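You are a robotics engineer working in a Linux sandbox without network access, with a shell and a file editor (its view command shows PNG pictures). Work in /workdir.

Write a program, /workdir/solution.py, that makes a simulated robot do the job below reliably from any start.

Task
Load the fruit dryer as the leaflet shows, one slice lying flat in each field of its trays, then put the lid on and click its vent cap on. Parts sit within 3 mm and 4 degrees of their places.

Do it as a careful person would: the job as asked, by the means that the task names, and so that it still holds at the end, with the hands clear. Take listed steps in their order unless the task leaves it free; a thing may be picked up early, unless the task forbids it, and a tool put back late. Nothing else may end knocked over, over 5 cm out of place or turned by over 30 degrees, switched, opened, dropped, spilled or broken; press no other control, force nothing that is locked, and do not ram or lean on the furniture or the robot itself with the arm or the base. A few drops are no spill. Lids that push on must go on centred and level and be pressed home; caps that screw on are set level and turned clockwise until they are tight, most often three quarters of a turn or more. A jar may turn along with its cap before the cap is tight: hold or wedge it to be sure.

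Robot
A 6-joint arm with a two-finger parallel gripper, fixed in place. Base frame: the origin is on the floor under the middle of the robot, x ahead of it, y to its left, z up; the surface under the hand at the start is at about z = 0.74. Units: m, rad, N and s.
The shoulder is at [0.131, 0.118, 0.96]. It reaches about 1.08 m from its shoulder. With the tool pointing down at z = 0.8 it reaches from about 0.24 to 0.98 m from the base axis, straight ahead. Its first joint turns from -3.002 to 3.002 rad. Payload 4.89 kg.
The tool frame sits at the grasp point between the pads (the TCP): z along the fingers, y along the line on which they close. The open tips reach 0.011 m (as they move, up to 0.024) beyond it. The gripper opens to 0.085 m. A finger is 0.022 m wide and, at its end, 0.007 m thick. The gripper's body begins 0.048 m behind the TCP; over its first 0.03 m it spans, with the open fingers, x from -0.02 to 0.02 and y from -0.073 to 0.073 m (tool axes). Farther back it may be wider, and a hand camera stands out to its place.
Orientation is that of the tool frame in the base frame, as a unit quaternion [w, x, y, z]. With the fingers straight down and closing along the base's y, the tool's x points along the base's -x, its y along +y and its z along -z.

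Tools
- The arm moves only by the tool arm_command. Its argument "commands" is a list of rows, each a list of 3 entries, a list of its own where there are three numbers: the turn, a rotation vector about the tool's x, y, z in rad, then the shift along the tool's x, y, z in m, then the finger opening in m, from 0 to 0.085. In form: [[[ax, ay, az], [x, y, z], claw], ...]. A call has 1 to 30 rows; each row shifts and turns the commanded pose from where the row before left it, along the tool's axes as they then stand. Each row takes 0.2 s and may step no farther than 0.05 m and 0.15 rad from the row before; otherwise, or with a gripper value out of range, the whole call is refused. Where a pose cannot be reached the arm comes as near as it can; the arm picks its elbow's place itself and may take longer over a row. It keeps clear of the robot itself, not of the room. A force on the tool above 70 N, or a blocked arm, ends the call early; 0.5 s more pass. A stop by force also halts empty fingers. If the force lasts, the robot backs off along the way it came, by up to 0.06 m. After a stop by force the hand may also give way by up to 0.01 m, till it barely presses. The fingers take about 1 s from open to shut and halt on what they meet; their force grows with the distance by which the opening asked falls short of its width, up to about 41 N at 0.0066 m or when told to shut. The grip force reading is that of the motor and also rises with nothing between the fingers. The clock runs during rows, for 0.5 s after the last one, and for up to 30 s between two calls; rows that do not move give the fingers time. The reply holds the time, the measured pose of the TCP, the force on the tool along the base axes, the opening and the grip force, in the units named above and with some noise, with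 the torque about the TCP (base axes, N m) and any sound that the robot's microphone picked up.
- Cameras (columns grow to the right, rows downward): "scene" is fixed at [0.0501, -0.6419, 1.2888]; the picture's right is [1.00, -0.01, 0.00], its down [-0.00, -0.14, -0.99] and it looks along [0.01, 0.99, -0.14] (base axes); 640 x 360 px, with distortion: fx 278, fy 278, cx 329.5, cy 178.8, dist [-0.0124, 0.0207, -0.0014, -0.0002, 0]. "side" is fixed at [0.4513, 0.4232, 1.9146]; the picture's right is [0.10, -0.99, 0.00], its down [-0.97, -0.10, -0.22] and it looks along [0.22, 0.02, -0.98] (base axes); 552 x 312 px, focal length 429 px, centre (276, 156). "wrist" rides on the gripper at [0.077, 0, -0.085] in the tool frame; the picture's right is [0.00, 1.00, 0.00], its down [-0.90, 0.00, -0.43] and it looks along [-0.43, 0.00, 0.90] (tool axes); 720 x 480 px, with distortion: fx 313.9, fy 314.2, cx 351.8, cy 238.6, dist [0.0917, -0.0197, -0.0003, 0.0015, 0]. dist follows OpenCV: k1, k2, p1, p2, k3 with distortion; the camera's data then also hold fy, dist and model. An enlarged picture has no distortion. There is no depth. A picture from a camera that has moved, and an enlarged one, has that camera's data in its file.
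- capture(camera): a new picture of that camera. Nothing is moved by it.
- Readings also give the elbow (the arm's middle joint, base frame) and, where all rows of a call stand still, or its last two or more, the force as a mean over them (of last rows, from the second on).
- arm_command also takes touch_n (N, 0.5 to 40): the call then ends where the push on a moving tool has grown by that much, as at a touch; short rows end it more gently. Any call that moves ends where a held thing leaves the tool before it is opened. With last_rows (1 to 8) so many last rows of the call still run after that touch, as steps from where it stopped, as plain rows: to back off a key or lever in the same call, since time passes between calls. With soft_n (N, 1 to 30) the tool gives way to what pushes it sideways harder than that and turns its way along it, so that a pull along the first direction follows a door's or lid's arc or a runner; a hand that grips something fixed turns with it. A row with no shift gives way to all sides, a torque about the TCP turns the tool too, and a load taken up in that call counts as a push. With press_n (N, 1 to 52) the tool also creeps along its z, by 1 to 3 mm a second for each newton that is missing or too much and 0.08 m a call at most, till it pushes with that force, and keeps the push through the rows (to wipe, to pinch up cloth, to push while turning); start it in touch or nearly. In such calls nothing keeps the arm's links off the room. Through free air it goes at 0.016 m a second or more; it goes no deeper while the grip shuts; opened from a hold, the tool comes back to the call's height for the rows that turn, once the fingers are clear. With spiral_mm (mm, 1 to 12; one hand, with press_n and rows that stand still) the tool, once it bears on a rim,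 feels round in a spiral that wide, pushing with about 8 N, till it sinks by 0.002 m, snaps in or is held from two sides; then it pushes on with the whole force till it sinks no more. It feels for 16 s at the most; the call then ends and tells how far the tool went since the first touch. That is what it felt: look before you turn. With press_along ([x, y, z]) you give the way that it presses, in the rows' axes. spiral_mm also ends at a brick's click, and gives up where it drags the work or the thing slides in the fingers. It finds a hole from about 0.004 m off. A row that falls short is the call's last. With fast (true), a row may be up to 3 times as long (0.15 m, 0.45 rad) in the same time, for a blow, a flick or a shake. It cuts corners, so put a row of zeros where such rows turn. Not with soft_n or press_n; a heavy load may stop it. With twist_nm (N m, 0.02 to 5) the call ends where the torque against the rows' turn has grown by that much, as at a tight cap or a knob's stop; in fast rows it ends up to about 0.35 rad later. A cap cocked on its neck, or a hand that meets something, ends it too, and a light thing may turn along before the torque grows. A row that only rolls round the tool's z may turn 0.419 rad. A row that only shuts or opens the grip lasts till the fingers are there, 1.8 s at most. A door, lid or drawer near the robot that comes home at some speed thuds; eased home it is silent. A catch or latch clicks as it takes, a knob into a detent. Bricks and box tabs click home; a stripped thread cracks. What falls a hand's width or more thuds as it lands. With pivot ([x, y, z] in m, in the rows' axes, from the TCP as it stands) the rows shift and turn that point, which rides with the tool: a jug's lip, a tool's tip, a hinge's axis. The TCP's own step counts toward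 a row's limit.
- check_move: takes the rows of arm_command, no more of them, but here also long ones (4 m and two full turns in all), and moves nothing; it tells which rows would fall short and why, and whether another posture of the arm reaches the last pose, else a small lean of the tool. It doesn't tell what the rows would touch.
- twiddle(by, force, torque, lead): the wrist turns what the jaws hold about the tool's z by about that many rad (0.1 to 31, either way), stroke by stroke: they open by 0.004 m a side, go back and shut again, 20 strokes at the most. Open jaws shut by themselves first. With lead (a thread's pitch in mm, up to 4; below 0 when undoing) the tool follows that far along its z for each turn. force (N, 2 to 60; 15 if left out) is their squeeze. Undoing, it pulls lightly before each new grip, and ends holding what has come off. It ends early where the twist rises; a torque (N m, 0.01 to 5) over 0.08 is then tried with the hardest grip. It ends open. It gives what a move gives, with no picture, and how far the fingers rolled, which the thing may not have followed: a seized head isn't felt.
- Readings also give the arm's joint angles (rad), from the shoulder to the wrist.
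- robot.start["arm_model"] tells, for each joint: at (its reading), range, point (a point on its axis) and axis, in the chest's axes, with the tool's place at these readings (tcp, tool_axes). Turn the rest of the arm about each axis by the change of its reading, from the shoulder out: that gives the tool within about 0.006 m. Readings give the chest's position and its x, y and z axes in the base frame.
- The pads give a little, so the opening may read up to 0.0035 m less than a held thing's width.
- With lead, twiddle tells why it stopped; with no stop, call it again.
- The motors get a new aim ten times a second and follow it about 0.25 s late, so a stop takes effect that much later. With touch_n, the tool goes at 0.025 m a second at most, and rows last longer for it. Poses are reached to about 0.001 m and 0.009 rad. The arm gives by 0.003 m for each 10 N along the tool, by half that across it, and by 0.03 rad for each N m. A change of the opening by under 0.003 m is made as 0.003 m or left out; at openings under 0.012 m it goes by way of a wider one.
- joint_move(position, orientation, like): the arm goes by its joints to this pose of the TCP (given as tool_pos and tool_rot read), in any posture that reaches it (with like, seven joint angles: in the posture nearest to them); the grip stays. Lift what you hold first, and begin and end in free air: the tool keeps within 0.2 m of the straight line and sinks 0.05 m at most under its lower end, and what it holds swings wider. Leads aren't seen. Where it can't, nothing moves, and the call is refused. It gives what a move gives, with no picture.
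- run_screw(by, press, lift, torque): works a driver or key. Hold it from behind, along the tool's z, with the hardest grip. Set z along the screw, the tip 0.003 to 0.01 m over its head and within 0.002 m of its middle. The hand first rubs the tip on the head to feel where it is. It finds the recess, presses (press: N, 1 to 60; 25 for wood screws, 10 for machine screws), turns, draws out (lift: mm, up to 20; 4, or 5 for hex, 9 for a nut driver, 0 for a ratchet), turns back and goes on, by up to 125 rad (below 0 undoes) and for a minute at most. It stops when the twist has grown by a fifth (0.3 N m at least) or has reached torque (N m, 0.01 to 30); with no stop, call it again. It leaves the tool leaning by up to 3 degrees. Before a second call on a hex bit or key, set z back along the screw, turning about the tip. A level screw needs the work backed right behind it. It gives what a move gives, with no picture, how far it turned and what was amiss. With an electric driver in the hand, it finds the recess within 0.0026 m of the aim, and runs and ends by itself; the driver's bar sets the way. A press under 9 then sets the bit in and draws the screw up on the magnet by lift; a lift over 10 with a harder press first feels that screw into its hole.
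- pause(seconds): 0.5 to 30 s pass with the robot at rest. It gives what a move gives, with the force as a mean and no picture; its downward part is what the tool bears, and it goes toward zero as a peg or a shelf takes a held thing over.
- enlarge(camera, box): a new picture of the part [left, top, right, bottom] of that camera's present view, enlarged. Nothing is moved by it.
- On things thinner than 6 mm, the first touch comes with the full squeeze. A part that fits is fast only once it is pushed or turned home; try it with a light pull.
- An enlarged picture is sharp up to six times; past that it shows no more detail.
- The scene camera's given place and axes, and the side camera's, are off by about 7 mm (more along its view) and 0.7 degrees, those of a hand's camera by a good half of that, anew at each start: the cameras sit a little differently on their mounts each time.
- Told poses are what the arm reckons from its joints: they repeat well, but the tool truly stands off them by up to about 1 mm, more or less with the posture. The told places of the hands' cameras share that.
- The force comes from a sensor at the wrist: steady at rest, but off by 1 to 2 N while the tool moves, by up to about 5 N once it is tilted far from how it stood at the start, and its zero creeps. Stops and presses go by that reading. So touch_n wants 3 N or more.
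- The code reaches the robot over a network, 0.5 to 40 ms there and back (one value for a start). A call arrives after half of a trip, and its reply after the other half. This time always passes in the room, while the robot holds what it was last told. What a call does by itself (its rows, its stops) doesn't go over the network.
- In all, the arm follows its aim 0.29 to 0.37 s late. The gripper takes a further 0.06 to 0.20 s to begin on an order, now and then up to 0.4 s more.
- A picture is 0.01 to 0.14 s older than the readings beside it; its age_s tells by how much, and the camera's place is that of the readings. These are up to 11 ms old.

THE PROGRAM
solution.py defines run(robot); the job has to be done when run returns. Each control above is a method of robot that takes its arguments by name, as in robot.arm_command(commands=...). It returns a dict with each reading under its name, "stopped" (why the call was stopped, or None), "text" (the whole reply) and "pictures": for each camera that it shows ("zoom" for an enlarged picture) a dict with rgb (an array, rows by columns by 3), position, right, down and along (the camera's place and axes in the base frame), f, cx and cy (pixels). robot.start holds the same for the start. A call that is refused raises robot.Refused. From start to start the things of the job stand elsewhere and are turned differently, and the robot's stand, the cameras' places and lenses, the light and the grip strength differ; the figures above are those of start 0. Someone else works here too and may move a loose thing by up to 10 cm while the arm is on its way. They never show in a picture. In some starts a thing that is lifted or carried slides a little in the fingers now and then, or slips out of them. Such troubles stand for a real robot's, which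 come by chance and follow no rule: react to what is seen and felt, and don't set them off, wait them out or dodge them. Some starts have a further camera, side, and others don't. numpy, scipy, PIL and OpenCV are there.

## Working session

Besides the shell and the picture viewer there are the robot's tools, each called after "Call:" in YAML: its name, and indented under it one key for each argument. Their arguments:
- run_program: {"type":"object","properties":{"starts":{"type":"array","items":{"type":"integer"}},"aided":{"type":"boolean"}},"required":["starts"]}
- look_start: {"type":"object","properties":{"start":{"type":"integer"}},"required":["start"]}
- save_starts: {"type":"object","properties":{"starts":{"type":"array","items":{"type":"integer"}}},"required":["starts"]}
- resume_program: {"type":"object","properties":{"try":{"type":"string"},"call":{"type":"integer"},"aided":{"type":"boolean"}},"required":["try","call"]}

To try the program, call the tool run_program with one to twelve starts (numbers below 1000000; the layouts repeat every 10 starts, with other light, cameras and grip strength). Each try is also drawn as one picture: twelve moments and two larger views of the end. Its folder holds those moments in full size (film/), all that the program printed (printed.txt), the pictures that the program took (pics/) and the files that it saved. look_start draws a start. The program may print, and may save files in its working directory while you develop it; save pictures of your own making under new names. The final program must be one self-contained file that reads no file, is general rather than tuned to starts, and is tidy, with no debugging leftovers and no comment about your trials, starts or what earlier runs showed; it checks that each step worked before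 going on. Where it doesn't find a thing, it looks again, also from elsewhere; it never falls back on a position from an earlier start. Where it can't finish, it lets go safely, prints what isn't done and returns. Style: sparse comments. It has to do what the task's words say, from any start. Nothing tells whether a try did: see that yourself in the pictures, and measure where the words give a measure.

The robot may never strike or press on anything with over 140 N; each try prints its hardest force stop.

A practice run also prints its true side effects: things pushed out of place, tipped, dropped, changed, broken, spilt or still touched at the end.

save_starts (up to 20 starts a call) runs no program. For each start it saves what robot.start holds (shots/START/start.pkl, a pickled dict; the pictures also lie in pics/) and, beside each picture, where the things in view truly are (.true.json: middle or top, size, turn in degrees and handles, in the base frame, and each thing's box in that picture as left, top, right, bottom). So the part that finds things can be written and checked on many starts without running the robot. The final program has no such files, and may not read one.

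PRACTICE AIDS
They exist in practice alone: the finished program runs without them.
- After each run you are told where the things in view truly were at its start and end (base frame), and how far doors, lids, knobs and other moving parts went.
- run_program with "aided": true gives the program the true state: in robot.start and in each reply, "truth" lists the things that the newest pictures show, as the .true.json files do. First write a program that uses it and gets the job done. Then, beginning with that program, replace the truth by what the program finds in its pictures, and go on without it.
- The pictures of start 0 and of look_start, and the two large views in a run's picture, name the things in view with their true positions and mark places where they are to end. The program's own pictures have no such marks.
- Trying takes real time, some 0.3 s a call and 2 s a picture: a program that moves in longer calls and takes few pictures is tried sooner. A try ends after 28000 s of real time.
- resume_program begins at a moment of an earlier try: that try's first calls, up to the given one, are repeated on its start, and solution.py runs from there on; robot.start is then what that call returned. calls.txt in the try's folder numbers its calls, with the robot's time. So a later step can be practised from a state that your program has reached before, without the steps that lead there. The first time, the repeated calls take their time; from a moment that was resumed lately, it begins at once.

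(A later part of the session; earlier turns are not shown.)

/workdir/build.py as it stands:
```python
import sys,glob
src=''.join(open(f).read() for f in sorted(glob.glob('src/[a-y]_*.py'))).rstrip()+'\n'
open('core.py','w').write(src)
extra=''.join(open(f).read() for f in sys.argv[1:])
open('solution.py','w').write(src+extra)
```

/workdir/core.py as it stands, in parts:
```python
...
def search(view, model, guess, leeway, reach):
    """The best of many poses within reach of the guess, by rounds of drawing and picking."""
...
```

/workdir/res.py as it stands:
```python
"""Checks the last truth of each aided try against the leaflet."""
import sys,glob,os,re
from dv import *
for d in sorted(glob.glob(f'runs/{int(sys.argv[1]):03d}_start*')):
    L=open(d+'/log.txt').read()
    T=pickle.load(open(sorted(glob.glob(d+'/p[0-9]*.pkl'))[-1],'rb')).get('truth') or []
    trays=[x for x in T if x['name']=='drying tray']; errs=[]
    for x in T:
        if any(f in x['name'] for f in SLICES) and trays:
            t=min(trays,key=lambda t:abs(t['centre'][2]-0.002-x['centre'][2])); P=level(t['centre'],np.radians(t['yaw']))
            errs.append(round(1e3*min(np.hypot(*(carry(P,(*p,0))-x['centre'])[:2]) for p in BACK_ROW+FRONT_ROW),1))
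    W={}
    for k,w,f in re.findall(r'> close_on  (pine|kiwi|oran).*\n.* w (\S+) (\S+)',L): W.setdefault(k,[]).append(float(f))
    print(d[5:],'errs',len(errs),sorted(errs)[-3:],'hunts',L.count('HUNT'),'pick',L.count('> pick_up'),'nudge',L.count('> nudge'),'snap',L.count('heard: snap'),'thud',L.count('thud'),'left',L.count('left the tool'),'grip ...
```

Call:
run_program:
  starts: [9,10,13,6,11,15,22,28]
  aided: true

```text
start 9: the program ran to its end; ended at 661 s after 361 calls; force stops 0; side effects: none; picture: runs/041_start9/film.png
truly, at the start (base frame, m): fruit dryer base middle [0.763, 0.455, 0.771], turned -90.0 degrees; drying tray middle [0.555, 0.718, 0.756], turned -92.0 degrees; pineapple ring middle [0.777, 0.241, 0.757], turned -93.0 degrees; pineapple ring middle [0.689, 0.161, 0.757], turned -26.0 degrees; pineapple ring middle [0.517, 0.086, 0.757], turned 41.0 degrees; pineapple ring middle [0.768, 0.073, 0.757], turned 108.0 degrees; pineapple ring middle [0.609, 0.249, 0.757], turned 175.0 degrees; pineapple ring middle [0.521, 0.17, 0.757], turned -118.0 degrees; drying tray middle [0.767, 0.71, 0.756], turned -90.0 degrees; orange slice middle [0.684, 0.077, 0.757], turned -93.0 degrees; orange slice middle [0.525, 0.254, 0.757], turned -26.0 degrees; orange slice middle [0.773, 0.157, 0.757], turned 41.0 degrees; kiwi slice middle [0.693, 0.245, 0.757], turned 108.0 degrees; kiwi slice middle [0.6, 0.081, 0.757], turned 175.0 degrees; kiwi slice middle [0.605, 0.165, 0.757], turned -118.0 degrees; dryer lid middle [0.565, 0.439, 0.758], turned -97.0 degrees
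truly, at the end (base frame, m): fruit dryer base middle [0.763, 0.455, 0.771], turned -90.0 degrees; drying tray middle [0.768, 0.455, 0.814], turned -90.0 degrees; pineapple ring middle [0.808, 0.382, 0.812], turned -92.0 degrees; pineapple ring middle [0.73, 0.456, 0.812], turned -26.0 degrees; pineapple ring middle [0.807, 0.53, 0.812], turned 41.0 degrees; pineapple ring middle [0.729, 0.382, 0.812], turned 108.0 degrees; pineapple ring middle [0.808, 0.456, 0.812], turned 176.0 degrees; pineapple ring middle [0.729, 0.529, 0.812], turned -119.0 degrees; drying tray middle [0.768, 0.455, 0.842], turned -90.0 degrees; orange slice middle [0.807, 0.456, 0.84], turned -93.0 degrees; orange slice middle [0.807, 0.53, 0.84], turned -26.0 degrees; orange slice middle [0.808, 0.382, 0.84], turned 41.0 degrees; kiwi slice middle [0.728, 0.382, 0.84], turned 108.0 degrees; kiwi slice middle [0.729, 0.529, 0.84], turned 175.0 degrees; kiwi slice middle [0.728, 0.455, 0.84], turned -118.0 degrees; dryer lid middle [0.768, 0.455, 0.872], turned -90.0 degrees
The dryer is loaded and closed; its cap clicked.
calls {'pic': 86, 'call': 361} real 968 cpu 43

start 10: the program ran to its end; ended at 630 s after 348 calls; force stops 0; side effects: none; picture: runs/041_start10/film.png
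truly, at the start (base frame, m): fruit dryer base middle [0.765, 0.45, 0.771], turned -95.0 degrees; drying tray middle [0.564, 0.706, 0.756], turned -89.0 degrees; pineapple ring middle [0.793, 0.259, 0.757], turned -91.0 degrees; pineapple ring middle [0.708, 0.176, 0.757], turned -24.0 degrees; pineapple ring middle [0.54, 0.093, 0.757], turned 43.0 degrees; pineapple ring middle [0.792, 0.091, 0.757], turned 110.0 degrees; pineapple ring middle [0.625, 0.26, 0.757], turned 177.0 degrees; pineapple ring middle [0.54, 0.177, 0.757], turned -116.0 degrees; drying tray middle [0.764, 0.715, 0.756], turned -89.0 degrees; orange slice middle [0.708, 0.092, 0.757], turned -91.0 degrees; orange slice middle [0.541, 0.261, 0.757], turned -24.0 degrees; orange slice middle [0.792, 0.175, 0.757], turned 43.0 degrees; kiwi slice middle [0.709, 0.26, 0.757], turned 110.0 degrees; kiwi slice middle [0.624, 0.092, 0.757], turned 177.0 degrees; kiwi slice middle [0.624, 0.176, 0.757], turned -116.0 degrees; dryer lid middle [0.568, 0.44, 0.758], turned -90.0 degrees
truly, at the end (base frame, m): fruit dryer base middle [0.765, 0.45, 0.771], turned -95.0 degrees; drying tray middle [0.77, 0.449, 0.814], turned -95.0 degrees; pineapple ring middle [0.803, 0.371, 0.812], turned -104.0 degrees; pineapple ring middle [0.732, 0.452, 0.812], turned -24.0 degrees; pineapple ring middle [0.816, 0.518, 0.812], turned 44.0 degrees; pineapple ring middle [0.725, 0.378, 0.812], turned 153.0 degrees; pineapple ring middle [0.81, 0.445, 0.812], turned 177.0 degrees; pineapple ring middle [0.738, 0.526, 0.812], turned -116.0 degrees; drying tray middle [0.77, 0.449, 0.842], turned -95.0 degrees; orange slice middle [0.81, 0.446, 0.84], turned -90.0 degrees; orange slice middle [0.817, 0.519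, 0.84], turned -23.0 degrees; orange slice middle [0.803, 0.372, 0.84], turned 44.0 degrees; kiwi slice middle [0.725, 0.378, 0.84], turned 111.0 degrees; kiwi slice middle [0.739, 0.527, 0.84], turned 178.0 degrees; kiwi slice middle [0.732, 0.453, 0.84], turned -115.0 degrees; dryer lid middle [0.77, 0.449, 0.872], turned -95.0 degrees
The dryer is loaded and closed; its cap clicked.
calls {'pic': 86, 'call': 348} real 952 cpu 43

start 13: the program ran to its end; ended at 662 s after 355 calls; force stops 0; side effects: none; picture: runs/041_start13/film.png
truly, at the start (base frame, m): fruit dryer base middle [0.76, 0.44, 0.771], turned -90.0 degrees; drying tray middle [0.584, 0.721, 0.756], turned -91.0 degrees; pineapple ring middle [0.76, 0.258, 0.757], turned -90.0 degrees; pineapple ring middle [0.676, 0.174, 0.757], turned -23.0 degrees; pineapple ring middle [0.508, 0.091, 0.757], turned 44.0 degrees; pineapple ring middle [0.76, 0.09, 0.757], turned 111.0 degrees; pineapple ring middle [0.592, 0.258, 0.757], turned 178.0 degrees; pineapple ring middle [0.508, 0.175, 0.757], turned -115.0 degrees; drying tray middle [0.778, 0.713, 0.756], turned -84.0 degrees; orange slice middle [0.676, 0.09, 0.757], turned -90.0 degrees; orange slice middle [0.508, 0.259, 0.757], turned -23.0 degrees; orange slice middle [0.76, 0.174, 0.757], turned 44.0 degrees; kiwi slice middle [0.676, 0.258, 0.757], turned 111.0 degrees; kiwi slice middle [0.592, 0.09, 0.757], turned 178.0 degrees; kiwi slice middle [0.592, 0.174, 0.757], turned -115.0 degrees; dryer lid middle [0.57, 0.441, 0.758], turned -89.0 degrees
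truly, at the end (base frame, m): fruit dryer base middle [0.76, 0.44, 0.771], turned -90.0 degrees; drying tray middle [0.765, 0.441, 0.814], turned -90.0 degrees; pineapple ring middle [0.726, 0.366, 0.812], turned -105.0 degrees; pineapple ring middle [0.726, 0.441, 0.812], turned -23.0 degrees; pineapple ring middle [0.804, 0.516, 0.812], turned 44.0 degrees; pineapple ring middle [0.804, 0.366, 0.812], turned 111.0 degrees; pineapple ring middle [0.805, 0.441, 0.812], turned 178.0 degrees; pineapple ring middle [0.726, 0.515, 0.812], turned -115.0 degrees; drying tray middle [0.765, 0.441, 0.842], turned -90.0 degrees; orange slice middle [0.804, 0.441, 0.84], turned -90.0 degrees; orange slice middle [0.804, 0.515, 0.84], turned -23.0 degrees; orange slice middle [0.806, 0.367, 0.84], turned 44.0 degrees; kiwi slice middle [0.726, 0.367, 0.84], turned 124.0 degrees; kiwi slice middle [0.726, 0.515, 0.84], turned 178.0 degrees; kiwi slice middle [0.727, 0.442, 0.84], turned -115.0 degrees; dryer lid middle [0.765, 0.441, 0.872], turned -90.0 degrees
The dryer is loaded and closed; its cap clicked.
calls {'pic': 86, 'call': 355} real 997 cpu 44

start 6: the program ran to its end; ended at 664 s after 366 calls; force stops 0; side effects: none; picture: runs/041_start6/film.png
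truly, at the start (base frame, m): fruit dryer base middle [0.775, 0.456, 0.771], turned -89.0 degrees; drying tray middle [0.566, 0.722, 0.756], turned -89.0 degrees; pineapple ring middle [0.815, 0.261, 0.757], turned -90.0 degrees; pineapple ring middle [0.73, 0.178, 0.757], turned -23.0 degrees; pineapple ring middle [0.562, 0.096, 0.757], turned 44.0 degrees; pineapple ring middle [0.814, 0.093, 0.757], turned 111.0 degrees; pineapple ring middle [0.647, 0.263, 0.757], turned 178.0 degrees; pineapple ring middle [0.562, 0.18, 0.757], turned -115.0 degrees; drying tray middle [0.774, 0.714, 0.756], turned -89.0 degrees; orange slice middle [0.73, 0.094, 0.757], turned -90.0 degrees; orange slice middle [0.563, 0.264, 0.757], turned -23.0 degrees; orange slice middle [0.814, 0.177, 0.757], turned 44.0 degrees; kiwi slice middle [0.731, 0.262, 0.757], turned 111.0 degrees; kiwi slice middle [0.646, 0.095, 0.757], turned 178.0 degrees; kiwi slice middle [0.646, 0.179, 0.757], turned -115.0 degrees; dryer lid middle [0.579, 0.448, 0.758], turned -93.0 degrees
truly, at the end (base frame, m): fruit dryer base middle [0.775, 0.456, 0.771], turned -89.0 degrees; drying tray middle [0.78, 0.456, 0.814], turned -89.0 degrees; pineapple ring middle [0.822, 0.383, 0.812], turned -91.0 degrees; pineapple ring middle [0.742, 0.454, 0.812], turned -24.0 degrees; pineapple ring middle [0.816, 0.531, 0.812], turned 43.0 degrees; pineapple ring middle [0.743, 0.38, 0.812], turned 111.0 degrees; pineapple ring middle [0.82, 0.456, 0.812], turned 178.0 degrees; pineapple ring middle [0.739, 0.529, 0.812], turned -116.0 degrees; drying tray middle [0.78, 0.456, 0.842], turned -89.0 degrees; orange slice middle [0.82, 0.457, 0.84], turned -90.0 degrees; orange slice middle [0.818, 0.532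, 0.84], turned -24.0 degrees; orange slice middle [0.821, 0.383, 0.84], turned 44.0 degrees; kiwi slice middle [0.744, 0.381, 0.84], turned 110.0 degrees; kiwi slice middle [0.74, 0.53, 0.84], turned 177.0 degrees; kiwi slice middle [0.741, 0.455, 0.84], turned -116.0 degrees; dryer lid middle [0.78, 0.457, 0.872], turned -89.0 degrees
The dryer is loaded and closed; its cap clicked.
calls {'pic': 85, 'call': 366} real 965 cpu 42

start 11: the program ran to its end; ended at 774 s after 393 calls; force stops 0; side effects: none; picture: runs/041_start11/film.png
truly, at the start (base frame, m): fruit dryer base middle [0.768, 0.44, 0.771], turned -89.0 degrees; drying tray middle [0.554, 0.72, 0.756], turned -89.0 degrees; pineapple ring middle [0.762, 0.258, 0.757], turned -89.0 degrees; pineapple ring middle [0.68, 0.172, 0.757], turned -22.0 degrees; pineapple ring middle [0.515, 0.083, 0.757], turned 45.0 degrees; pineapple ring middle [0.766, 0.09, 0.757], turned 112.0 degrees; pineapple ring middle [0.594, 0.254, 0.757], turned 179.0 degrees; pineapple ring middle [0.512, 0.167, 0.757], turned -114.0 degrees; drying tray middle [0.775, 0.705, 0.756], turned -99.0 degrees; orange slice middle [0.683, 0.088, 0.757], turned -89.0 degrees; orange slice middle [0.51, 0.251, 0.757], turned -22.0 degrees; orange slice middle [0.764, 0.174, 0.757], turned 45.0 degrees; kiwi slice middle [0.678, 0.256, 0.757], turned 112.0 degrees; kiwi slice middle [0.599, 0.086, 0.757], turned 179.0 degrees; kiwi slice middle [0.596, 0.17, 0.757], turned -114.0 degrees; dryer lid middle [0.568, 0.44, 0.758], turned -90.0 degrees
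truly, at the end (base frame, m): fruit dryer base middle [0.768, 0.44, 0.771], turned -89.0 degrees; drying tray middle [0.773, 0.44, 0.814], turned -89.0 degrees; pineapple ring middle [0.736, 0.365, 0.812], turned -102.0 degrees; pineapple ring middle [0.735, 0.439, 0.812], turned -22.0 degrees; pineapple ring middle [0.811, 0.514, 0.812], turned 45.0 degrees; pineapple ring middle [0.814, 0.367, 0.812], turned 113.0 degrees; pineapple ring middle [0.813, 0.441, 0.812], turned 180.0 degrees; pineapple ring middle [0.733, 0.513, 0.812], turned -114.0 degrees; drying tray middle [0.773, 0.44, 0.842], turned -89.0 degrees; orange slice middle [0.811, 0.44, 0.84], turned -88.0 degrees; orange slice middle [0.81, 0.515, 0.84], turned -22.0 degrees; orange slice middle [0.815, 0.367, 0.84], turned 46.0 degrees; kiwi slice middle [0.737, 0.365, 0.84], turned 126.0 degrees; kiwi slice middle [0.732, 0.513, 0.84], turned 179.0 degrees; kiwi slice middle [0.735, 0.438, 0.84], turned -114.0 degrees; dryer lid middle [0.773, 0.44, 0.872], turned -88.0 degrees
Looking again: the cap does not lie in the fingers as it should
The dryer is loaded and closed; its cap clicked.
calls {'pic': 99, 'call': 393} real 1116 cpu 59

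start 15: the program ran to its end; ended at 667 s after 359 calls; force stops 0; side effects: none; picture: runs/041_start15/film.png
truly, at the start (base frame, m): fruit dryer base middle [0.769, 0.424, 0.771], turned -89.0 degrees; drying tray middle [0.571, 0.698, 0.756], turned -91.0 degrees; pineapple ring middle [0.791, 0.241, 0.757], turned -90.0 degrees; pineapple ring middle [0.707, 0.157, 0.757], turned -23.0 degrees; pineapple ring middle [0.539, 0.073, 0.757], turned 44.0 degrees; pineapple ring middle [0.791, 0.073, 0.757], turned 111.0 degrees; pineapple ring middle [0.623, 0.241, 0.757], turned 178.0 degrees; pineapple ring middle [0.539, 0.157, 0.757], turned -115.0 degrees; drying tray middle [0.77, 0.707, 0.756], turned -92.0 degrees; orange slice middle [0.707, 0.073, 0.757], turned -90.0 degrees; orange slice middle [0.539, 0.241, 0.757], turned -23.0 degrees; orange slice middle [0.791, 0.157, 0.757], turned 44.0 degrees; kiwi slice middle [0.707, 0.241, 0.757], turned 111.0 degrees; kiwi slice middle [0.623, 0.073, 0.757], turned 178.0 degrees; kiwi slice middle [0.623, 0.157, 0.757], turned -115.0 degrees; dryer lid middle [0.575, 0.436, 0.758], turned -86.0 degrees
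truly, at the end (base frame, m): fruit dryer base middle [0.769, 0.424, 0.771], turned -89.0 degrees; drying tray middle [0.773, 0.425, 0.814], turned -89.0 degrees; pineapple ring middle [0.813, 0.352, 0.812], turned -104.0 degrees; pineapple ring middle [0.734, 0.425, 0.812], turned -23.0 degrees; pineapple ring middle [0.81, 0.501, 0.812], turned 44.0 degrees; pineapple ring middle [0.734, 0.351, 0.812], turned 112.0 degrees; pineapple ring middle [0.811, 0.426, 0.812], turned 179.0 degrees; pineapple ring middle [0.732, 0.498, 0.812], turned -115.0 degrees; drying tray middle [0.772, 0.425, 0.842], turned -89.0 degrees; orange slice middle [0.811, 0.426, 0.84], turned -94.0 degrees; orange slice middle [0.81, 0.501, 0.84], turned -27.0 degrees; orange slice middle [0.812, 0.352, 0.84], turned 39.0 degrees; kiwi slice middle [0.734, 0.351, 0.84], turned -153.0 degrees; kiwi slice middle [0.731, 0.5, 0.84], turned 177.0 degrees; kiwi slice middle [0.732, 0.424, 0.84], turned -119.0 degrees; dryer lid middle [0.772, 0.426, 0.872], turned -89.0 degrees
Looking again: the orange is not where it was
The dryer is loaded and closed; its cap clicked.
calls {'pic': 91, 'call': 359} real 1026 cpu 49

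start 22: the program ran to its end; ended at 622 s after 337 calls; force stops 0; side effects: none; picture: runs/041_start22/film.png
truly, at the start (base frame, m): fruit dryer base middle [0.765, 0.456, 0.771], turned -89.0 degrees; drying tray middle [0.565, 0.708, 0.756], turned -95.0 degrees; pineapple ring middle [0.797, 0.253, 0.757], turned -87.0 degrees; pineapple ring middle [0.718, 0.164, 0.757], turned -20.0 degrees; pineapple ring middle [0.556, 0.071, 0.757], turned 47.0 degrees; pineapple ring middle [0.807, 0.086, 0.757], turned 114.0 degrees; pineapple ring middle [0.629, 0.243, 0.757], turned -179.0 degrees; pineapple ring middle [0.55, 0.154, 0.757], turned -112.0 degrees; drying tray middle [0.782, 0.719, 0.756], turned -87.0 degrees; orange slice middle [0.723, 0.081, 0.757], turned -87.0 degrees; orange slice middle [0.545, 0.238, 0.757], turned -20.0 degrees; orange slice middle [0.802, 0.169, 0.757], turned 47.0 degrees; kiwi slice middle [0.713, 0.248, 0.757], turned 114.0 degrees; kiwi slice middle [0.639, 0.076, 0.757], turned -179.0 degrees; kiwi slice middle [0.634, 0.159, 0.757], turned -112.0 degrees; dryer lid middle [0.568, 0.44, 0.758], turned -90.0 degrees
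truly, at the end (base frame, m): fruit dryer base middle [0.765, 0.456, 0.771], turned -89.0 degrees; drying tray middle [0.769, 0.456, 0.814], turned -89.0 degrees; pineapple ring middle [0.81, 0.383, 0.812], turned -87.0 degrees; pineapple ring middle [0.73, 0.456, 0.812], turned -20.0 degrees; pineapple ring middle [0.807, 0.531, 0.812], turned 47.0 degrees; pineapple ring middle [0.733, 0.381, 0.812], turned 115.0 degrees; pineapple ring middle [0.809, 0.456, 0.812], turned -179.0 degrees; pineapple ring middle [0.729, 0.529, 0.812], turned -112.0 degrees; drying tray middle [0.769, 0.456, 0.842], turned -89.0 degrees; orange slice middle [0.808, 0.457, 0.84], turned -87.0 degrees; orange slice middle [0.806, 0.531, 0.84], turned -20.0 degrees; orange slice middle [0.809, 0.383, 0.84], turned 47.0 degrees; kiwi slice middle [0.731, 0.382, 0.84], turned 114.0 degrees; kiwi slice middle [0.729, 0.53, 0.84], turned -179.0 degrees; kiwi slice middle [0.73, 0.455, 0.84], turned -112.0 degrees; dryer lid middle [0.769, 0.456, 0.872], turned -89.0 degrees
The dryer is loaded and closed; its cap clicked.
calls {'pic': 83, 'call': 337} real 881 cpu 41

start 28: the program ran to its end; ended at 637 s after 347 calls; force stops 0; side effects: none; picture: runs/041_start28/film.png
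truly, at the start (base frame, m): fruit dryer base middle [0.761, 0.429, 0.771], turned -89.0 degrees; drying tray middle [0.577, 0.713, 0.756], turned -89.0 degrees; pineapple ring middle [0.761, 0.25, 0.757], turned -87.0 degrees; pineapple ring middle [0.681, 0.162, 0.757], turned -20.0 degrees; pineapple ring middle [0.517, 0.071, 0.757], turned 47.0 degrees; pineapple ring middle [0.769, 0.082, 0.757], turned 114.0 degrees; pineapple ring middle [0.593, 0.242, 0.757], turned -179.0 degrees; pineapple ring middle [0.513, 0.155, 0.757], turned -112.0 degrees; drying tray middle [0.777, 0.7, 0.756], turned -83.0 degrees; orange slice middle [0.685, 0.078, 0.757], turned -87.0 degrees; orange slice middle [0.51, 0.239, 0.757], turned -20.0 degrees; orange slice middle [0.765, 0.166, 0.757], turned 47.0 degrees; kiwi slice middle [0.677, 0.246, 0.757], turned 114.0 degrees; kiwi slice middle [0.601, 0.074, 0.757], turned -179.0 degrees; kiwi slice middle [0.597, 0.158, 0.757], turned -112.0 degrees; dryer lid middle [0.56, 0.449, 0.758], turned -89.0 degrees
truly, at the end (base frame, m): fruit dryer base middle [0.761, 0.429, 0.771], turned -89.0 degrees; drying tray middle [0.766, 0.43, 0.814], turned -89.0 degrees; pineapple ring middle [0.728, 0.356, 0.812], turned -102.0 degrees; pineapple ring middle [0.728, 0.43, 0.812], turned -21.0 degrees; pineapple ring middle [0.803, 0.506, 0.812], turned 47.0 degrees; pineapple ring middle [0.807, 0.357, 0.812], turned 114.0 degrees; pineapple ring middle [0.805, 0.432, 0.812], turned -180.0 degrees; pineapple ring middle [0.726, 0.503, 0.812], turned -113.0 degrees; drying tray middle [0.766, 0.43, 0.842], turned -89.0 degrees; orange slice middle [0.805, 0.43, 0.84], turned -92.0 degrees; orange slice middle [0.803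, 0.505, 0.84], turned -20.0 degrees; orange slice middle [0.806, 0.357, 0.84], turned 42.0 degrees; kiwi slice middle [0.727, 0.355, 0.84], turned 123.0 degrees; kiwi slice middle [0.725, 0.504, 0.84], turned -179.0 degrees; kiwi slice middle [0.727, 0.429, 0.84], turned -117.0 degrees; dryer lid middle [0.765, 0.429, 0.872], turned -89.0 degrees
Looking again: the orange is not where it was
The dryer is loaded and closed; its cap clicked.
calls {'pic': 89, 'call': 347} real 901 cpu 47
```

```bash
cd /workdir; python res.py 41 | sed 's/np.float64//g'; cat > gs.py <<'E'
import glob,re,sys
for d in sorted(glob.glob(f'runs/{sys.argv[1]}*')):
    L=open(d+'/log.txt').read().split('\n'); print(d)
    for i,l in enumerate(L):
        m=re.match(r'\s*> close_on  (pine|kiwi|oran)',l)
        if m:
            s=[]; ind=len(l)-len(l.lstrip())
            for k in L[i+1:]:
                g=re.search(r'#\d+ t(\S+) n(\d+) .* w (\S+) (\S+)(.*)',k)
                if not g or len(k)-len(k.lstrip())<=ind: break
                s.append(('| ' if g.group(2)!='0' else '')+'%.1f/%s%s'%(float(g.group(3))*1e3,g.group(4),'!' if g.group(5) else ''))
            if len(s)>4 and (m.group(1)!='pine' or '!' in ' '.join(s)): print('  ',m.group(1),' '.join(s))
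E
python gs.py 041; python - <<'E'
import glob,re,numpy as np
S={}
for d in sorted(glob.glob('runs/041*')):
    L=open(d+'/log.txt').read().split('\n')
    for i,l in enumerate(L):
        m=re.match(r'\s*> close_on  (pine|kiwi|oran)',l)
        if m:
            j=next(j for j in range(i,i+60) if 'check_hold' in L[j] or 'holding' in L[j])
            sup=[float(x) for k in L[j:j+4] for x in re.findall(r'sup (\S+)',k)]
            if sup: S.setdefault(m.group(1),[]).append(max(sup))
for k,v in S.items(): print(k,len(v),np.sort(v)[:6])
E
```

```text
041_start10 errs 12 [(1.5), (1.7), (1.7)] hunts 0 pick 0 nudge 3 snap 1 thud 0 left 1 grip {'pine': (1.2, 3.7), 'kiwi': (0.3, 0.7), 'oran': (0.6, 0.9)}
041_start11 errs 12 [(1.7), (1.7), (1.7)] hunts 2 pick 1 nudge 4 snap 1 thud 0 left 1 grip {'pine': (0.1, 3.6), 'kiwi': (0.5, 1.6), 'oran': (0.1, 1.0)}
041_start13 errs 12 [(1.0), (1.4), (2.0)] hunts 0 pick 0 nudge 3 snap 1 thud 0 left 1 grip {'pine': (0.0, 3.4), 'kiwi': (0.2, 0.9), 'oran': (0.1, 1.6)}
041_start15 errs 12 [(1.5), (1.5), (1.8)] hunts 1 pick 0 nudge 3 snap 1 thud 0 left 1 grip {'pine': (0.0, 3.6), 'kiwi': (0.1, 0.5), 'oran': (0.8, 1.7)}
041_start22 errs 12 [(0.8), (1.2), (1.7)] hunts 0 pick 0 nudge 0 snap 1 thud 0 left 1 grip {'pine': (0.0, 3.1), 'kiwi': (0.4, 0.7), 'oran': (0.2, 0.3)}
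041_start28 errs 12 [(1.3), (1.3), (1.5)] hunts 1 pick 0 nudge 0 snap 1 thud 0 left 1 grip {'pine': (0.2, 2.2), 'kiwi': (0.5, 1.1), 'oran': (0.2, 0.7)}
041_start6 errs 12 [(1.7), (1.7), (1.7)] hunts 0 pick 0 nudge 2 snap 1 thud 0 left 3 grip {'pine': (0.1, 3.0), 'kiwi': (0.3, 1.0), 'oran': (0.3, 0.8)}
041_start9 errs 12 [(1.4), (1.4), (1.4)] hunts 0 pick 0 nudge 3 snap 1 thud 0 left 1 grip {'pine': (0.0, 1.4), 'kiwi': (0.3, 1.0), 'oran': (0.7, 0.8)}
runs/041_start10
   pine | 60.7/1.2! 57.3/2.9 57.3/2.3 57.3/3.0 57.3/2.9
runs/041_start11
runs/041_start13
   pine | 57.7/2.4! 57.7/2.0 57.7/2.8 57.7/2.6 57.7/2.3
runs/041_start15
   pine | 65.3/0.0! 57.5/2.9 57.5/2.8 57.5/2.6 57.5/2.8
runs/041_start22
   pine | 57.8/1.5! 57.8/1.7 57.8/1.8 57.8/2.1 57.8/2.4
runs/041_start28
   pine | 57.7/0.7! 57.7/1.2 57.7/1.7 57.7/0.9 57.7/1.4
runs/041_start6
   pine | 57.8/3.0! 57.8/2.9 57.8/2.2 57.8/2.8 57.8/2.9
   pine | 57.8/0.1 57.8/0.3 57.8/0.2 57.8/1.3 | 60.7/1.3! 57.1/2.5 57.1/2.1 57.1/2.4 57.1/2.6
   kiwi | 45.5/0.4 45.5/0.2 45.5/0.2 45.5/0.1 | 44.6/0.5! 44.6/0.8 44.6/0.4 44.6/0.6 44.6/0.3
runs/041_start9
   pine | 57.6/1.3! 57.6/1.6 57.6/2.0 57.6/1.8 57.6/2.1
pine 48 [0.88 0.89 0.9  0.91 0.93 0.94]
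kiwi 24 [1. 1. 1. 1. 1. 1.]
oran 24 [0.97 0.97 0.97 0.97 1.   1.  ]
```

```bash
cd /workdir && sed -i 's/^_P = .*/_P = dict(pineapple=0.25, orange=0.5, kiwi=0.5, tray=0.0, lid=0.0, cap=0.0)/; s/^_LATE = .*/_LATE = 0.45/' x_drop.py && python build.py dbg.py x_drop.py
```

```text
(no output)
```

Call:
run_program:
  starts: [0,1,2,3,4,5,7,8]
  aided: true

```text
start 0: the program ran to its end; ended at 801 s after 422 calls; force stops 0; side effects: none; picture: runs/042_start0/film.png
truly, at the start (base frame, m): fruit dryer base middle [0.765, 0.45, 0.771], turned -95.0 degrees; drying tray middle [0.564, 0.706, 0.756], turned -89.0 degrees; pineapple ring middle [0.793, 0.259, 0.757], turned -91.0 degrees; pineapple ring middle [0.708, 0.176, 0.757], turned -24.0 degrees; pineapple ring middle [0.54, 0.094, 0.757], turned 43.0 degrees; pineapple ring middle [0.792, 0.091, 0.757], turned 110.0 degrees; pineapple ring middle [0.625, 0.261, 0.757], turned 177.0 degrees; pineapple ring middle [0.54, 0.178, 0.757], turned -116.0 degrees; drying tray middle [0.763, 0.716, 0.756], turned -89.0 degrees; orange slice middle [0.708, 0.092, 0.757], turned -91.0 degrees; orange slice middle [0.541, 0.262, 0.757], turned -24.0 degrees; orange slice middle [0.792, 0.175, 0.757], turned 43.0 degrees; kiwi slice middle [0.709, 0.26, 0.757], turned 110.0 degrees; kiwi slice middle [0.624, 0.093, 0.757], turned 177.0 degrees; kiwi slice middle [0.624, 0.177, 0.757], turned -116.0 degrees; dryer lid middle [0.568, 0.44, 0.758], turned -90.0 degrees
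truly, at the end (base frame, m): fruit dryer base middle [0.765, 0.45, 0.771], turned -95.0 degrees; drying tray middle [0.769, 0.45, 0.814], turned -95.0 degrees; pineapple ring middle [0.802, 0.372, 0.812], turned -95.0 degrees; pineapple ring middle [0.807, 0.446, 0.812], turned -27.0 degrees; pineapple ring middle [0.723, 0.379, 0.812], turned 44.0 degrees; pineapple ring middle [0.732, 0.454, 0.812], turned -168.0 degrees; pineapple ring middle [0.738, 0.527, 0.812], turned 173.0 degrees; pineapple ring middle [0.816, 0.519, 0.812], turned -120.0 degrees; drying tray middle [0.769, 0.45, 0.842], turned -95.0 degrees; orange slice middle [0.808, 0.445, 0.84], turned -95.0 degrees; orange slice middle [0.815, 0.52, 0.84], turned -18.0 degrees; orange slice middle [0.801, 0.372, 0.84], turned 39.0 degrees; kiwi slice middle [0.724, 0.38, 0.84], turned 106.0 degrees; kiwi slice middle [0.737, 0.528, 0.84], turned 172.0 degrees; kiwi slice middle [0.73, 0.453, 0.84], turned -107.0 degrees; dryer lid middle [0.768, 0.45, 0.872], turned -95.0 degrees
Looking again: the pineapple does not lie in the fingers as it should
Looking again: the kiwi does not lie in the fingers as it should
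Looking again: the kiwi does not lie in the fingers as it should
The dryer is loaded and closed; its cap clicked.
calls {'pic': 111, 'call': 422} real 1158 cpu 70

start 1: the program ran to its end; ended at 1277 s after 633 calls; force stops 0; side effects: none; picture: runs/042_start1/film.png
truly, at the start (base frame, m): fruit dryer base middle [0.768, 0.44, 0.771], turned -89.0 degrees; drying tray middle [0.554, 0.72, 0.756], turned -89.0 degrees; pineapple ring middle [0.762, 0.258, 0.757], turned -89.0 degrees; pineapple ring middle [0.68, 0.172, 0.757], turned -22.0 degrees; pineapple ring middle [0.515, 0.083, 0.757], turned 45.0 degrees; pineapple ring middle [0.766, 0.09, 0.757], turned 112.0 degrees; pineapple ring middle [0.594, 0.254, 0.757], turned 179.0 degrees; pineapple ring middle [0.512, 0.167, 0.757], turned -114.0 degrees; drying tray middle [0.775, 0.705, 0.756], turned -99.0 degrees; orange slice middle [0.683, 0.088, 0.757], turned -89.0 degrees; orange slice middle [0.51, 0.251, 0.757], turned -22.0 degrees; orange slice middle [0.764, 0.174, 0.757], turned 45.0 degrees; kiwi slice middle [0.678, 0.256, 0.757], turned 112.0 degrees; kiwi slice middle [0.599, 0.086, 0.757], turned 179.0 degrees; kiwi slice middle [0.596, 0.17, 0.757], turned -114.0 degrees; dryer lid middle [0.568, 0.44, 0.758], turned -90.0 degrees
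truly, at the end (base frame, m): fruit dryer base middle [0.768, 0.44, 0.771], turned -89.0 degrees; drying tray middle [0.773, 0.439, 0.814], turned -89.0 degrees; pineapple ring middle [0.736, 0.364, 0.812], turned -107.0 degrees; pineapple ring middle [0.735, 0.438, 0.812], turned -22.0 degrees; pineapple ring middle [0.81, 0.515, 0.812], turned 46.0 degrees; pineapple ring middle [0.814, 0.366, 0.812], turned 112.0 degrees; pineapple ring middle [0.812, 0.441, 0.812], turned 180.0 degrees; pineapple ring middle [0.733, 0.512, 0.812], turned -114.0 degrees; drying tray middle [0.773, 0.44, 0.842], turned -89.0 degrees; orange slice middle [0.81, 0.514, 0.84], turned -99.0 degrees; orange slice middle [0.814, 0.367, 0.84], turned -109.0 degrees; orange slice middle [0.812, 0.441, 0.84], turned 35.0 degrees; kiwi slice middle [0.736, 0.364, 0.84], turned 131.0 degrees; kiwi slice middle [0.733, 0.439, 0.84], turned 3.0 degrees; kiwi slice middle [0.732, 0.512, 0.84], turned -124.0 degrees; dryer lid middle [0.773, 0.439, 0.872], turned -89.0 degrees
Looking again: the pineapple does not lie in the fingers as it should
Looking again: the fingers missed the tray
Looking again: the kiwi does not lie in the fingers as it should
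Looking again: the orange does not lie in the fingers as it should
Looking again: the orange does not lie in the fingers as it should
Looking again: the kiwi does not lie in the fingers as it should
The dryer is loaded and closed; its cap clicked.
calls {'pic': 170, 'call': 633} real 1668 cpu 157

start 2: the program ran to its end; ended at 1280 s after 673 calls; force stops 0; side effects: none; picture: runs/042_start2/film.png
truly, at the start (base frame, m): fruit dryer base middle [0.765, 0.456, 0.771], turned -89.0 degrees; drying tray middle [0.565, 0.708, 0.756], turned -95.0 degrees; pineapple ring middle [0.797, 0.253, 0.757], turned -87.0 degrees; pineapple ring middle [0.718, 0.164, 0.757], turned -20.0 degrees; pineapple ring middle [0.556, 0.07, 0.757], turned 47.0 degrees; pineapple ring middle [0.807, 0.085, 0.757], turned 114.0 degrees; pineapple ring middle [0.629, 0.243, 0.757], turned -179.0 degrees; pineapple ring middle [0.551, 0.154, 0.757], turned -112.0 degrees; drying tray middle [0.782, 0.718, 0.756], turned -87.0 degrees; orange slice middle [0.723, 0.08, 0.757], turned -87.0 degrees; orange slice middle [0.546, 0.238, 0.757], turned -20.0 degrees; orange slice middle [0.802, 0.169, 0.757], turned 47.0 degrees; kiwi slice middle [0.713, 0.248, 0.757], turned 114.0 degrees; kiwi slice middle [0.639, 0.075, 0.757], turned -179.0 degrees; kiwi slice middle [0.634, 0.159, 0.757], turned -112.0 degrees; dryer lid middle [0.568, 0.44, 0.758], turned -90.0 degrees
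truly, at the end (base frame, m): fruit dryer base middle [0.765, 0.456, 0.771], turned -89.0 degrees; drying tray middle [0.77, 0.456, 0.814], turned -89.0 degrees; pineapple ring middle [0.811, 0.384, 0.812], turned -107.0 degrees; pineapple ring middle [0.731, 0.456, 0.812], turned -24.0 degrees; pineapple ring middle [0.807, 0.531, 0.812], turned 47.0 degrees; pineapple ring middle [0.734, 0.382, 0.812], turned 110.0 degrees; pineapple ring middle [0.809, 0.457, 0.812], turned -179.0 degrees; pineapple ring middle [0.731, 0.53, 0.812], turned -112.0 degrees; drying tray middle [0.771, 0.457, 0.842], turned -89.0 degrees; orange slice middle [0.809, 0.532, 0.84], turned -98.0 degrees; orange slice middle [0.813, 0.384, 0.84], turned -107.0 degrees; orange slice middle [0.81, 0.458, 0.84], turned 52.0 degrees; kiwi slice middle [0.732, 0.456, 0.84], turned 120.0 degrees; kiwi slice middle [0.73, 0.53, 0.84], turned 176.0 degrees; kiwi slice middle [0.732, 0.383, 0.84], turned -91.0 degrees; dryer lid middle [0.771, 0.457, 0.872], turned -89.0 degrees
Looking again: the fingers met something above the pineapple
Looking again: the pineapple does not lie in the fingers as it should
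Looking again: the pineapple does not lie in the fingers as it should
Looking again: the orange does not lie in the fingers as it should
Looking again: the orange does not lie in the fingers as it should
Looking again: the kiwi does not lie in the fingers as it should
Looking again: the kiwi does not lie in the fingers as it should
Looking again: the lid does not lie in the fingers as it should
The dryer is loaded and closed; its cap clicked.
calls {'pic': 187, 'call': 673} real 1738 cpu 164

start 3: the program ran to its end; ended at 1185 s after 627 calls; force stops 0; side effects: none; picture: runs/042_start3/film.png
truly, at the start (base frame, m): fruit dryer base middle [0.761, 0.44, 0.771], turned -90.0 degrees; drying tray middle [0.585, 0.72, 0.756], turned -91.0 degrees; pineapple ring middle [0.761, 0.258, 0.757], turned -90.0 degrees; pineapple ring middle [0.676, 0.174, 0.757], turned -23.0 degrees; pineapple ring middle [0.508, 0.09, 0.757], turned 44.0 degrees; pineapple ring middle [0.76, 0.09, 0.757], turned 111.0 degrees; pineapple ring middle [0.593, 0.258, 0.757], turned 178.0 degrees; pineapple ring middle [0.508, 0.174, 0.757], turned -115.0 degrees; drying tray middle [0.778, 0.713, 0.756], turned -84.0 degrees; orange slice middle [0.676, 0.09, 0.757], turned -90.0 degrees; orange slice middle [0.509, 0.258, 0.757], turned -23.0 degrees; orange slice middle [0.76, 0.174, 0.757], turned 44.0 degrees; kiwi slice middle [0.677, 0.258, 0.757], turned 111.0 degrees; kiwi slice middle [0.592, 0.09, 0.757], turned 178.0 degrees; kiwi slice middle [0.592, 0.174, 0.757], turned -115.0 degrees; dryer lid middle [0.57, 0.441, 0.758], turned -89.0 degrees
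truly, at the end (base frame, m): fruit dryer base middle [0.761, 0.44, 0.771], turned -90.0 degrees; drying tray middle [0.765, 0.44, 0.814], turned -90.0 degrees; pineapple ring middle [0.727, 0.367, 0.812], turned -112.0 degrees; pineapple ring middle [0.727, 0.44, 0.812], turned 12.0 degrees; pineapple ring middle [0.805, 0.515, 0.812], turned 44.0 degrees; pineapple ring middle [0.806, 0.367, 0.812], turned 118.0 degrees; pineapple ring middle [0.804, 0.441, 0.812], turned 178.0 degrees; pineapple ring middle [0.727, 0.515, 0.812], turned -115.0 degrees; drying tray middle [0.766, 0.441, 0.842], turned -90.0 degrees; orange slice middle [0.805, 0.441, 0.84], turned -77.0 degrees; orange slice middle [0.804, 0.515, 0.84], turned -10.0 degrees; orange slice middle [0.805, 0.367, 0.84], turned 52.0 degrees; kiwi slice middle [0.727, 0.367, 0.84], turned 133.0 degrees; kiwi slice middle [0.727, 0.515, 0.84], turned -174.0 degrees; kiwi slice middle [0.727, 0.441, 0.84], turned -117.0 degrees; dryer lid middle [0.766, 0.441, 0.872], turned -90.0 degrees
Looking again: the pineapple does not lie in the fingers as it should
Looking again: the pineapple does not lie in the fingers as it should
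Looking again: the pineapple does not lie in the fingers as it should
Looking again: the orange does not lie in the fingers as it should
Looking again: the kiwi does not lie in the fingers as it should
Looking again: the kiwi does not lie in the fingers as it should
The dryer is loaded and closed; its cap clicked.
calls {'pic': 161, 'call': 627} real 1619 cpu 127

start 4: the program ran to its end; ended at 906 s after 482 calls; force stops 0; side effects: none; picture: runs/042_start4/film.png
truly, at the start (base frame, m): fruit dryer base middle [0.767, 0.432, 0.771], turned -86.0 degrees; drying tray middle [0.565, 0.716, 0.756], turned -90.0 degrees; pineapple ring middle [0.798, 0.245, 0.757], turned -90.0 degrees; pineapple ring middle [0.714, 0.161, 0.757], turned -23.0 degrees; pineapple ring middle [0.545, 0.079, 0.757], turned 44.0 degrees; pineapple ring middle [0.797, 0.077, 0.757], turned 111.0 degrees; pineapple ring middle [0.63, 0.246, 0.757], turned 178.0 degrees; pineapple ring middle [0.546, 0.163, 0.757], turned -115.0 degrees; drying tray middle [0.768, 0.692, 0.756], turned -92.0 degrees; orange slice middle [0.713, 0.077, 0.757], turned -90.0 degrees; orange slice middle [0.546, 0.247, 0.757], turned -23.0 degrees; orange slice middle [0.798, 0.161, 0.757], turned 44.0 degrees; kiwi slice middle [0.714, 0.245, 0.757], turned 111.0 degrees; kiwi slice middle [0.629, 0.078, 0.757], turned 178.0 degrees; kiwi slice middle [0.63, 0.162, 0.757], turned -115.0 degrees; dryer lid middle [0.568, 0.445, 0.758], turned -91.0 degrees
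truly, at the end (base frame, m): fruit dryer base middle [0.767, 0.432, 0.771], turned -86.0 degrees; drying tray middle [0.771, 0.433, 0.814], turned -86.0 degrees; pineapple ring middle [0.737, 0.357, 0.812], turned -89.0 degrees; pineapple ring middle [0.732, 0.431, 0.812], turned -24.0 degrees; pineapple ring middle [0.804, 0.509, 0.812], turned 43.0 degrees; pineapple ring middle [0.815, 0.362, 0.812], turned 111.0 degrees; pineapple ring middle [0.811, 0.435, 0.812], turned 178.0 degrees; pineapple ring middle [0.726, 0.505, 0.812], turned -116.0 degrees; drying tray middle [0.771, 0.432, 0.842], turned -86.0 degrees; orange slice middle [0.805, 0.51, 0.84], turned -95.0 degrees; orange slice middle [0.816, 0.362, 0.84], turned 2.0 degrees; orange slice middle [0.811, 0.436, 0.84], turned 32.0 degrees; kiwi slice middle [0.737, 0.355, 0.84], turned 27.0 degrees; kiwi slice middle [0.731, 0.43, 0.84], turned 165.0 degrees; kiwi slice middle [0.726, 0.504, 0.84], turned -130.0 degrees; dryer lid middle [0.772, 0.433, 0.872], turned -86.0 degrees
Looking again: the kiwi does not lie in the fingers as it should
Looking again: the orange does not lie in the fingers as it should
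Looking again: the kiwi does not lie in the fingers as it should
The dryer is loaded and closed; its cap clicked.
calls {'pic': 126, 'call': 482} real 1303 cpu 85

start 5: the program ran to its end; ended at 1175 s after 617 calls; force stops 0; side effects: none; picture: runs/042_start5/film.png
truly, at the start (base frame, m): fruit dryer base middle [0.769, 0.424, 0.771], turned -89.0 degrees; drying tray middle [0.571, 0.698, 0.756], turned -91.0 degrees; pineapple ring middle [0.791, 0.241, 0.757], turned -90.0 degrees; pineapple ring middle [0.707, 0.157, 0.757], turned -23.0 degrees; pineapple ring middle [0.539, 0.073, 0.757], turned 44.0 degrees; pineapple ring middle [0.791, 0.073, 0.757], turned 111.0 degrees; pineapple ring middle [0.623, 0.241, 0.757], turned 178.0 degrees; pineapple ring middle [0.539, 0.157, 0.757], turned -115.0 degrees; drying tray middle [0.77, 0.707, 0.756], turned -92.0 degrees; orange slice middle [0.707, 0.073, 0.757], turned -90.0 degrees; orange slice middle [0.539, 0.241, 0.757], turned -23.0 degrees; orange slice middle [0.791, 0.157, 0.757], turned 44.0 degrees; kiwi slice middle [0.707, 0.241, 0.757], turned 111.0 degrees; kiwi slice middle [0.623, 0.073, 0.757], turned 178.0 degrees; kiwi slice middle [0.623, 0.157, 0.757], turned -115.0 degrees; dryer lid middle [0.575, 0.436, 0.758], turned -86.0 degrees
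truly, at the end (base frame, m): fruit dryer base middle [0.769, 0.424, 0.771], turned -89.0 degrees; drying tray middle [0.773, 0.425, 0.814], turned -89.0 degrees; pineapple ring middle [0.813, 0.352, 0.812], turned 59.0 degrees; pineapple ring middle [0.734, 0.424, 0.812], turned -28.0 degrees; pineapple ring middle [0.81, 0.5, 0.812], turned 44.0 degrees; pineapple ring middle [0.736, 0.35, 0.812], turned 107.0 degrees; pineapple ring middle [0.813, 0.426, 0.812], turned 174.0 degrees; pineapple ring middle [0.734, 0.498, 0.812], turned -121.0 degrees; drying tray middle [0.773, 0.425, 0.842], turned -89.0 degrees; orange slice middle [0.812, 0.427, 0.84], turned -98.0 degrees; orange slice middle [0.811, 0.5, 0.84], turned -29.0 degrees; orange slice middle [0.814, 0.352, 0.84], turned 34.0 degrees; kiwi slice middle [0.735, 0.425, 0.84], turned 31.0 degrees; kiwi slice middle [0.733, 0.499, 0.84], turned 173.0 degrees; kiwi slice middle [0.735, 0.35, 0.84], turned -138.0 degrees; dryer lid middle [0.772, 0.425, 0.872], turned -89.0 degrees
Looking again: the pineapple does not lie in the fingers as it should
Looking again: the pineapple does not lie in the fingers as it should
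Looking again: the kiwi does not lie in the fingers as it should
Looking again: the orange does not lie in the fingers as it should
Looking again: the kiwi does not lie in the fingers as it should
The dryer is loaded and closed; its cap clicked.
calls {'pic': 162, 'call': 617} real 1716 cpu 136

start 7: the program ran to its end; ended at 1032 s after 528 calls; force stops 0; side effects: none; picture: runs/042_start7/film.png
truly, at the start (base frame, m): fruit dryer base middle [0.763, 0.455, 0.771], turned -92.0 degrees; drying tray middle [0.558, 0.717, 0.756], turned -93.0 degrees; pineapple ring middle [0.762, 0.255, 0.757], turned -87.0 degrees; pineapple ring middle [0.683, 0.167, 0.757], turned -20.0 degrees; pineapple ring middle [0.52, 0.073, 0.757], turned 47.0 degrees; pineapple ring middle [0.772, 0.088, 0.757], turned 114.0 degrees; pineapple ring middle [0.594, 0.246, 0.757], turned -179.0 degrees; pineapple ring middle [0.515, 0.157, 0.757], turned -112.0 degrees; drying tray middle [0.775, 0.72, 0.756], turned -89.0 degrees; orange slice middle [0.688, 0.083, 0.757], turned -87.0 degrees; orange slice middle [0.511, 0.241, 0.757], turned -20.0 degrees; orange slice middle [0.767, 0.172, 0.757], turned 47.0 degrees; kiwi slice middle [0.678, 0.251, 0.757], turned 114.0 degrees; kiwi slice middle [0.604, 0.078, 0.757], turned -179.0 degrees; kiwi slice middle [0.599, 0.162, 0.757], turned -112.0 degrees; dryer lid middle [0.566, 0.454, 0.758], turned -91.0 degrees
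truly, at the end (base frame, m): fruit dryer base middle [0.763, 0.455, 0.771], turned -92.0 degrees; drying tray middle [0.767, 0.455, 0.814], turned -92.0 degrees; pineapple ring middle [0.804, 0.38, 0.812], turned -85.0 degrees; pineapple ring middle [0.729, 0.457, 0.812], turned -19.0 degrees; pineapple ring middle [0.81, 0.527, 0.812], turned 47.0 degrees; pineapple ring middle [0.726, 0.382, 0.812], turned 116.0 degrees; pineapple ring middle [0.807, 0.454, 0.812], turned -179.0 degrees; pineapple ring middle [0.731, 0.53, 0.812], turned -112.0 degrees; drying tray middle [0.768, 0.455, 0.842], turned -92.0 degrees; orange slice middle [0.806, 0.455, 0.84], turned -77.0 degrees; orange slice middle [0.809, 0.528, 0.84], turned -10.0 degrees; orange slice middle [0.804, 0.38, 0.84], turned 52.0 degrees; kiwi slice middle [0.726, 0.383, 0.84], turned 119.0 degrees; kiwi slice middle [0.731, 0.53, 0.84], turned -174.0 degrees; kiwi slice middle [0.728, 0.457, 0.84], turned -104.0 degrees; dryer lid middle [0.767, 0.455, 0.872], turned -92.0 degrees
Looking again: the pineapple does not lie in the fingers as it should
Looking again: the pineapple does not lie in the fingers as it should
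Looking again: the kiwi does not lie in the fingers as it should
Looking again: the kiwi does not lie in the fingers as it should
The dryer is loaded and closed; its cap clicked.
calls {'pic': 142, 'call': 528} real 1537 cpu 107

start 8: the program ran to its end; ended at 725 s after 395 calls; force stops 0; side effects: none; picture: runs/042_start8/film.png
truly, at the start (base frame, m): fruit dryer base middle [0.761, 0.429, 0.771], turned -89.0 degrees; drying tray middle [0.577, 0.713, 0.756], turned -89.0 degrees; pineapple ring middle [0.761, 0.25, 0.757], turned -87.0 degrees; pineapple ring middle [0.681, 0.162, 0.757], turned -20.0 degrees; pineapple ring middle [0.517, 0.071, 0.757], turned 47.0 degrees; pineapple ring middle [0.769, 0.082, 0.757], turned 114.0 degrees; pineapple ring middle [0.593, 0.242, 0.757], turned -179.0 degrees; pineapple ring middle [0.513, 0.155, 0.757], turned -112.0 degrees; drying tray middle [0.777, 0.7, 0.756], turned -83.0 degrees; orange slice middle [0.685, 0.078, 0.757], turned -87.0 degrees; orange slice middle [0.51, 0.239, 0.757], turned -20.0 degrees; orange slice middle [0.765, 0.166, 0.757], turned 47.0 degrees; kiwi slice middle [0.677, 0.246, 0.757], turned 114.0 degrees; kiwi slice middle [0.601, 0.074, 0.757], turned -179.0 degrees; kiwi slice middle [0.597, 0.158, 0.757], turned -112.0 degrees; dryer lid middle [0.56, 0.449, 0.758], turned -89.0 degrees
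truly, at the end (base frame, m): fruit dryer base middle [0.761, 0.429, 0.771], turned -89.0 degrees; drying tray middle [0.765, 0.429, 0.814], turned -89.0 degrees; pineapple ring middle [0.806, 0.357, 0.812], turned -106.0 degrees; pineapple ring middle [0.728, 0.354, 0.812], turned -24.0 degrees; pineapple ring middle [0.803, 0.504, 0.812], turned 47.0 degrees; pineapple ring middle [0.727, 0.429, 0.812], turned 110.0 degrees; pineapple ring middle [0.804, 0.43, 0.812], turned -180.0 degrees; pineapple ring middle [0.725, 0.503, 0.812], turned -113.0 degrees; drying tray middle [0.765, 0.429, 0.842], turned -89.0 degrees; orange slice middle [0.804, 0.43, 0.84], turned -91.0 degrees; orange slice middle [0.803, 0.504, 0.84], turned -25.0 degrees; orange slice middle [0.805, 0.357, 0.84], turned 52.0 degrees; kiwi slice middle [0.727, 0.355, 0.84], turned 134.0 degrees; kiwi slice middle [0.726, 0.503, 0.84], turned 177.0 degrees; kiwi slice middle [0.726, 0.429, 0.84], turned -116.0 degrees; dryer lid middle [0.766, 0.429, 0.872], turned -89.0 degrees
Looking again: the pineapple does not lie in the fingers as it should
Looking again: the orange does not lie in the fingers as it should
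The dryer is loaded and closed; its cap clicked.
calls {'pic': 102, 'call': 395} real 1064 cpu 62
```

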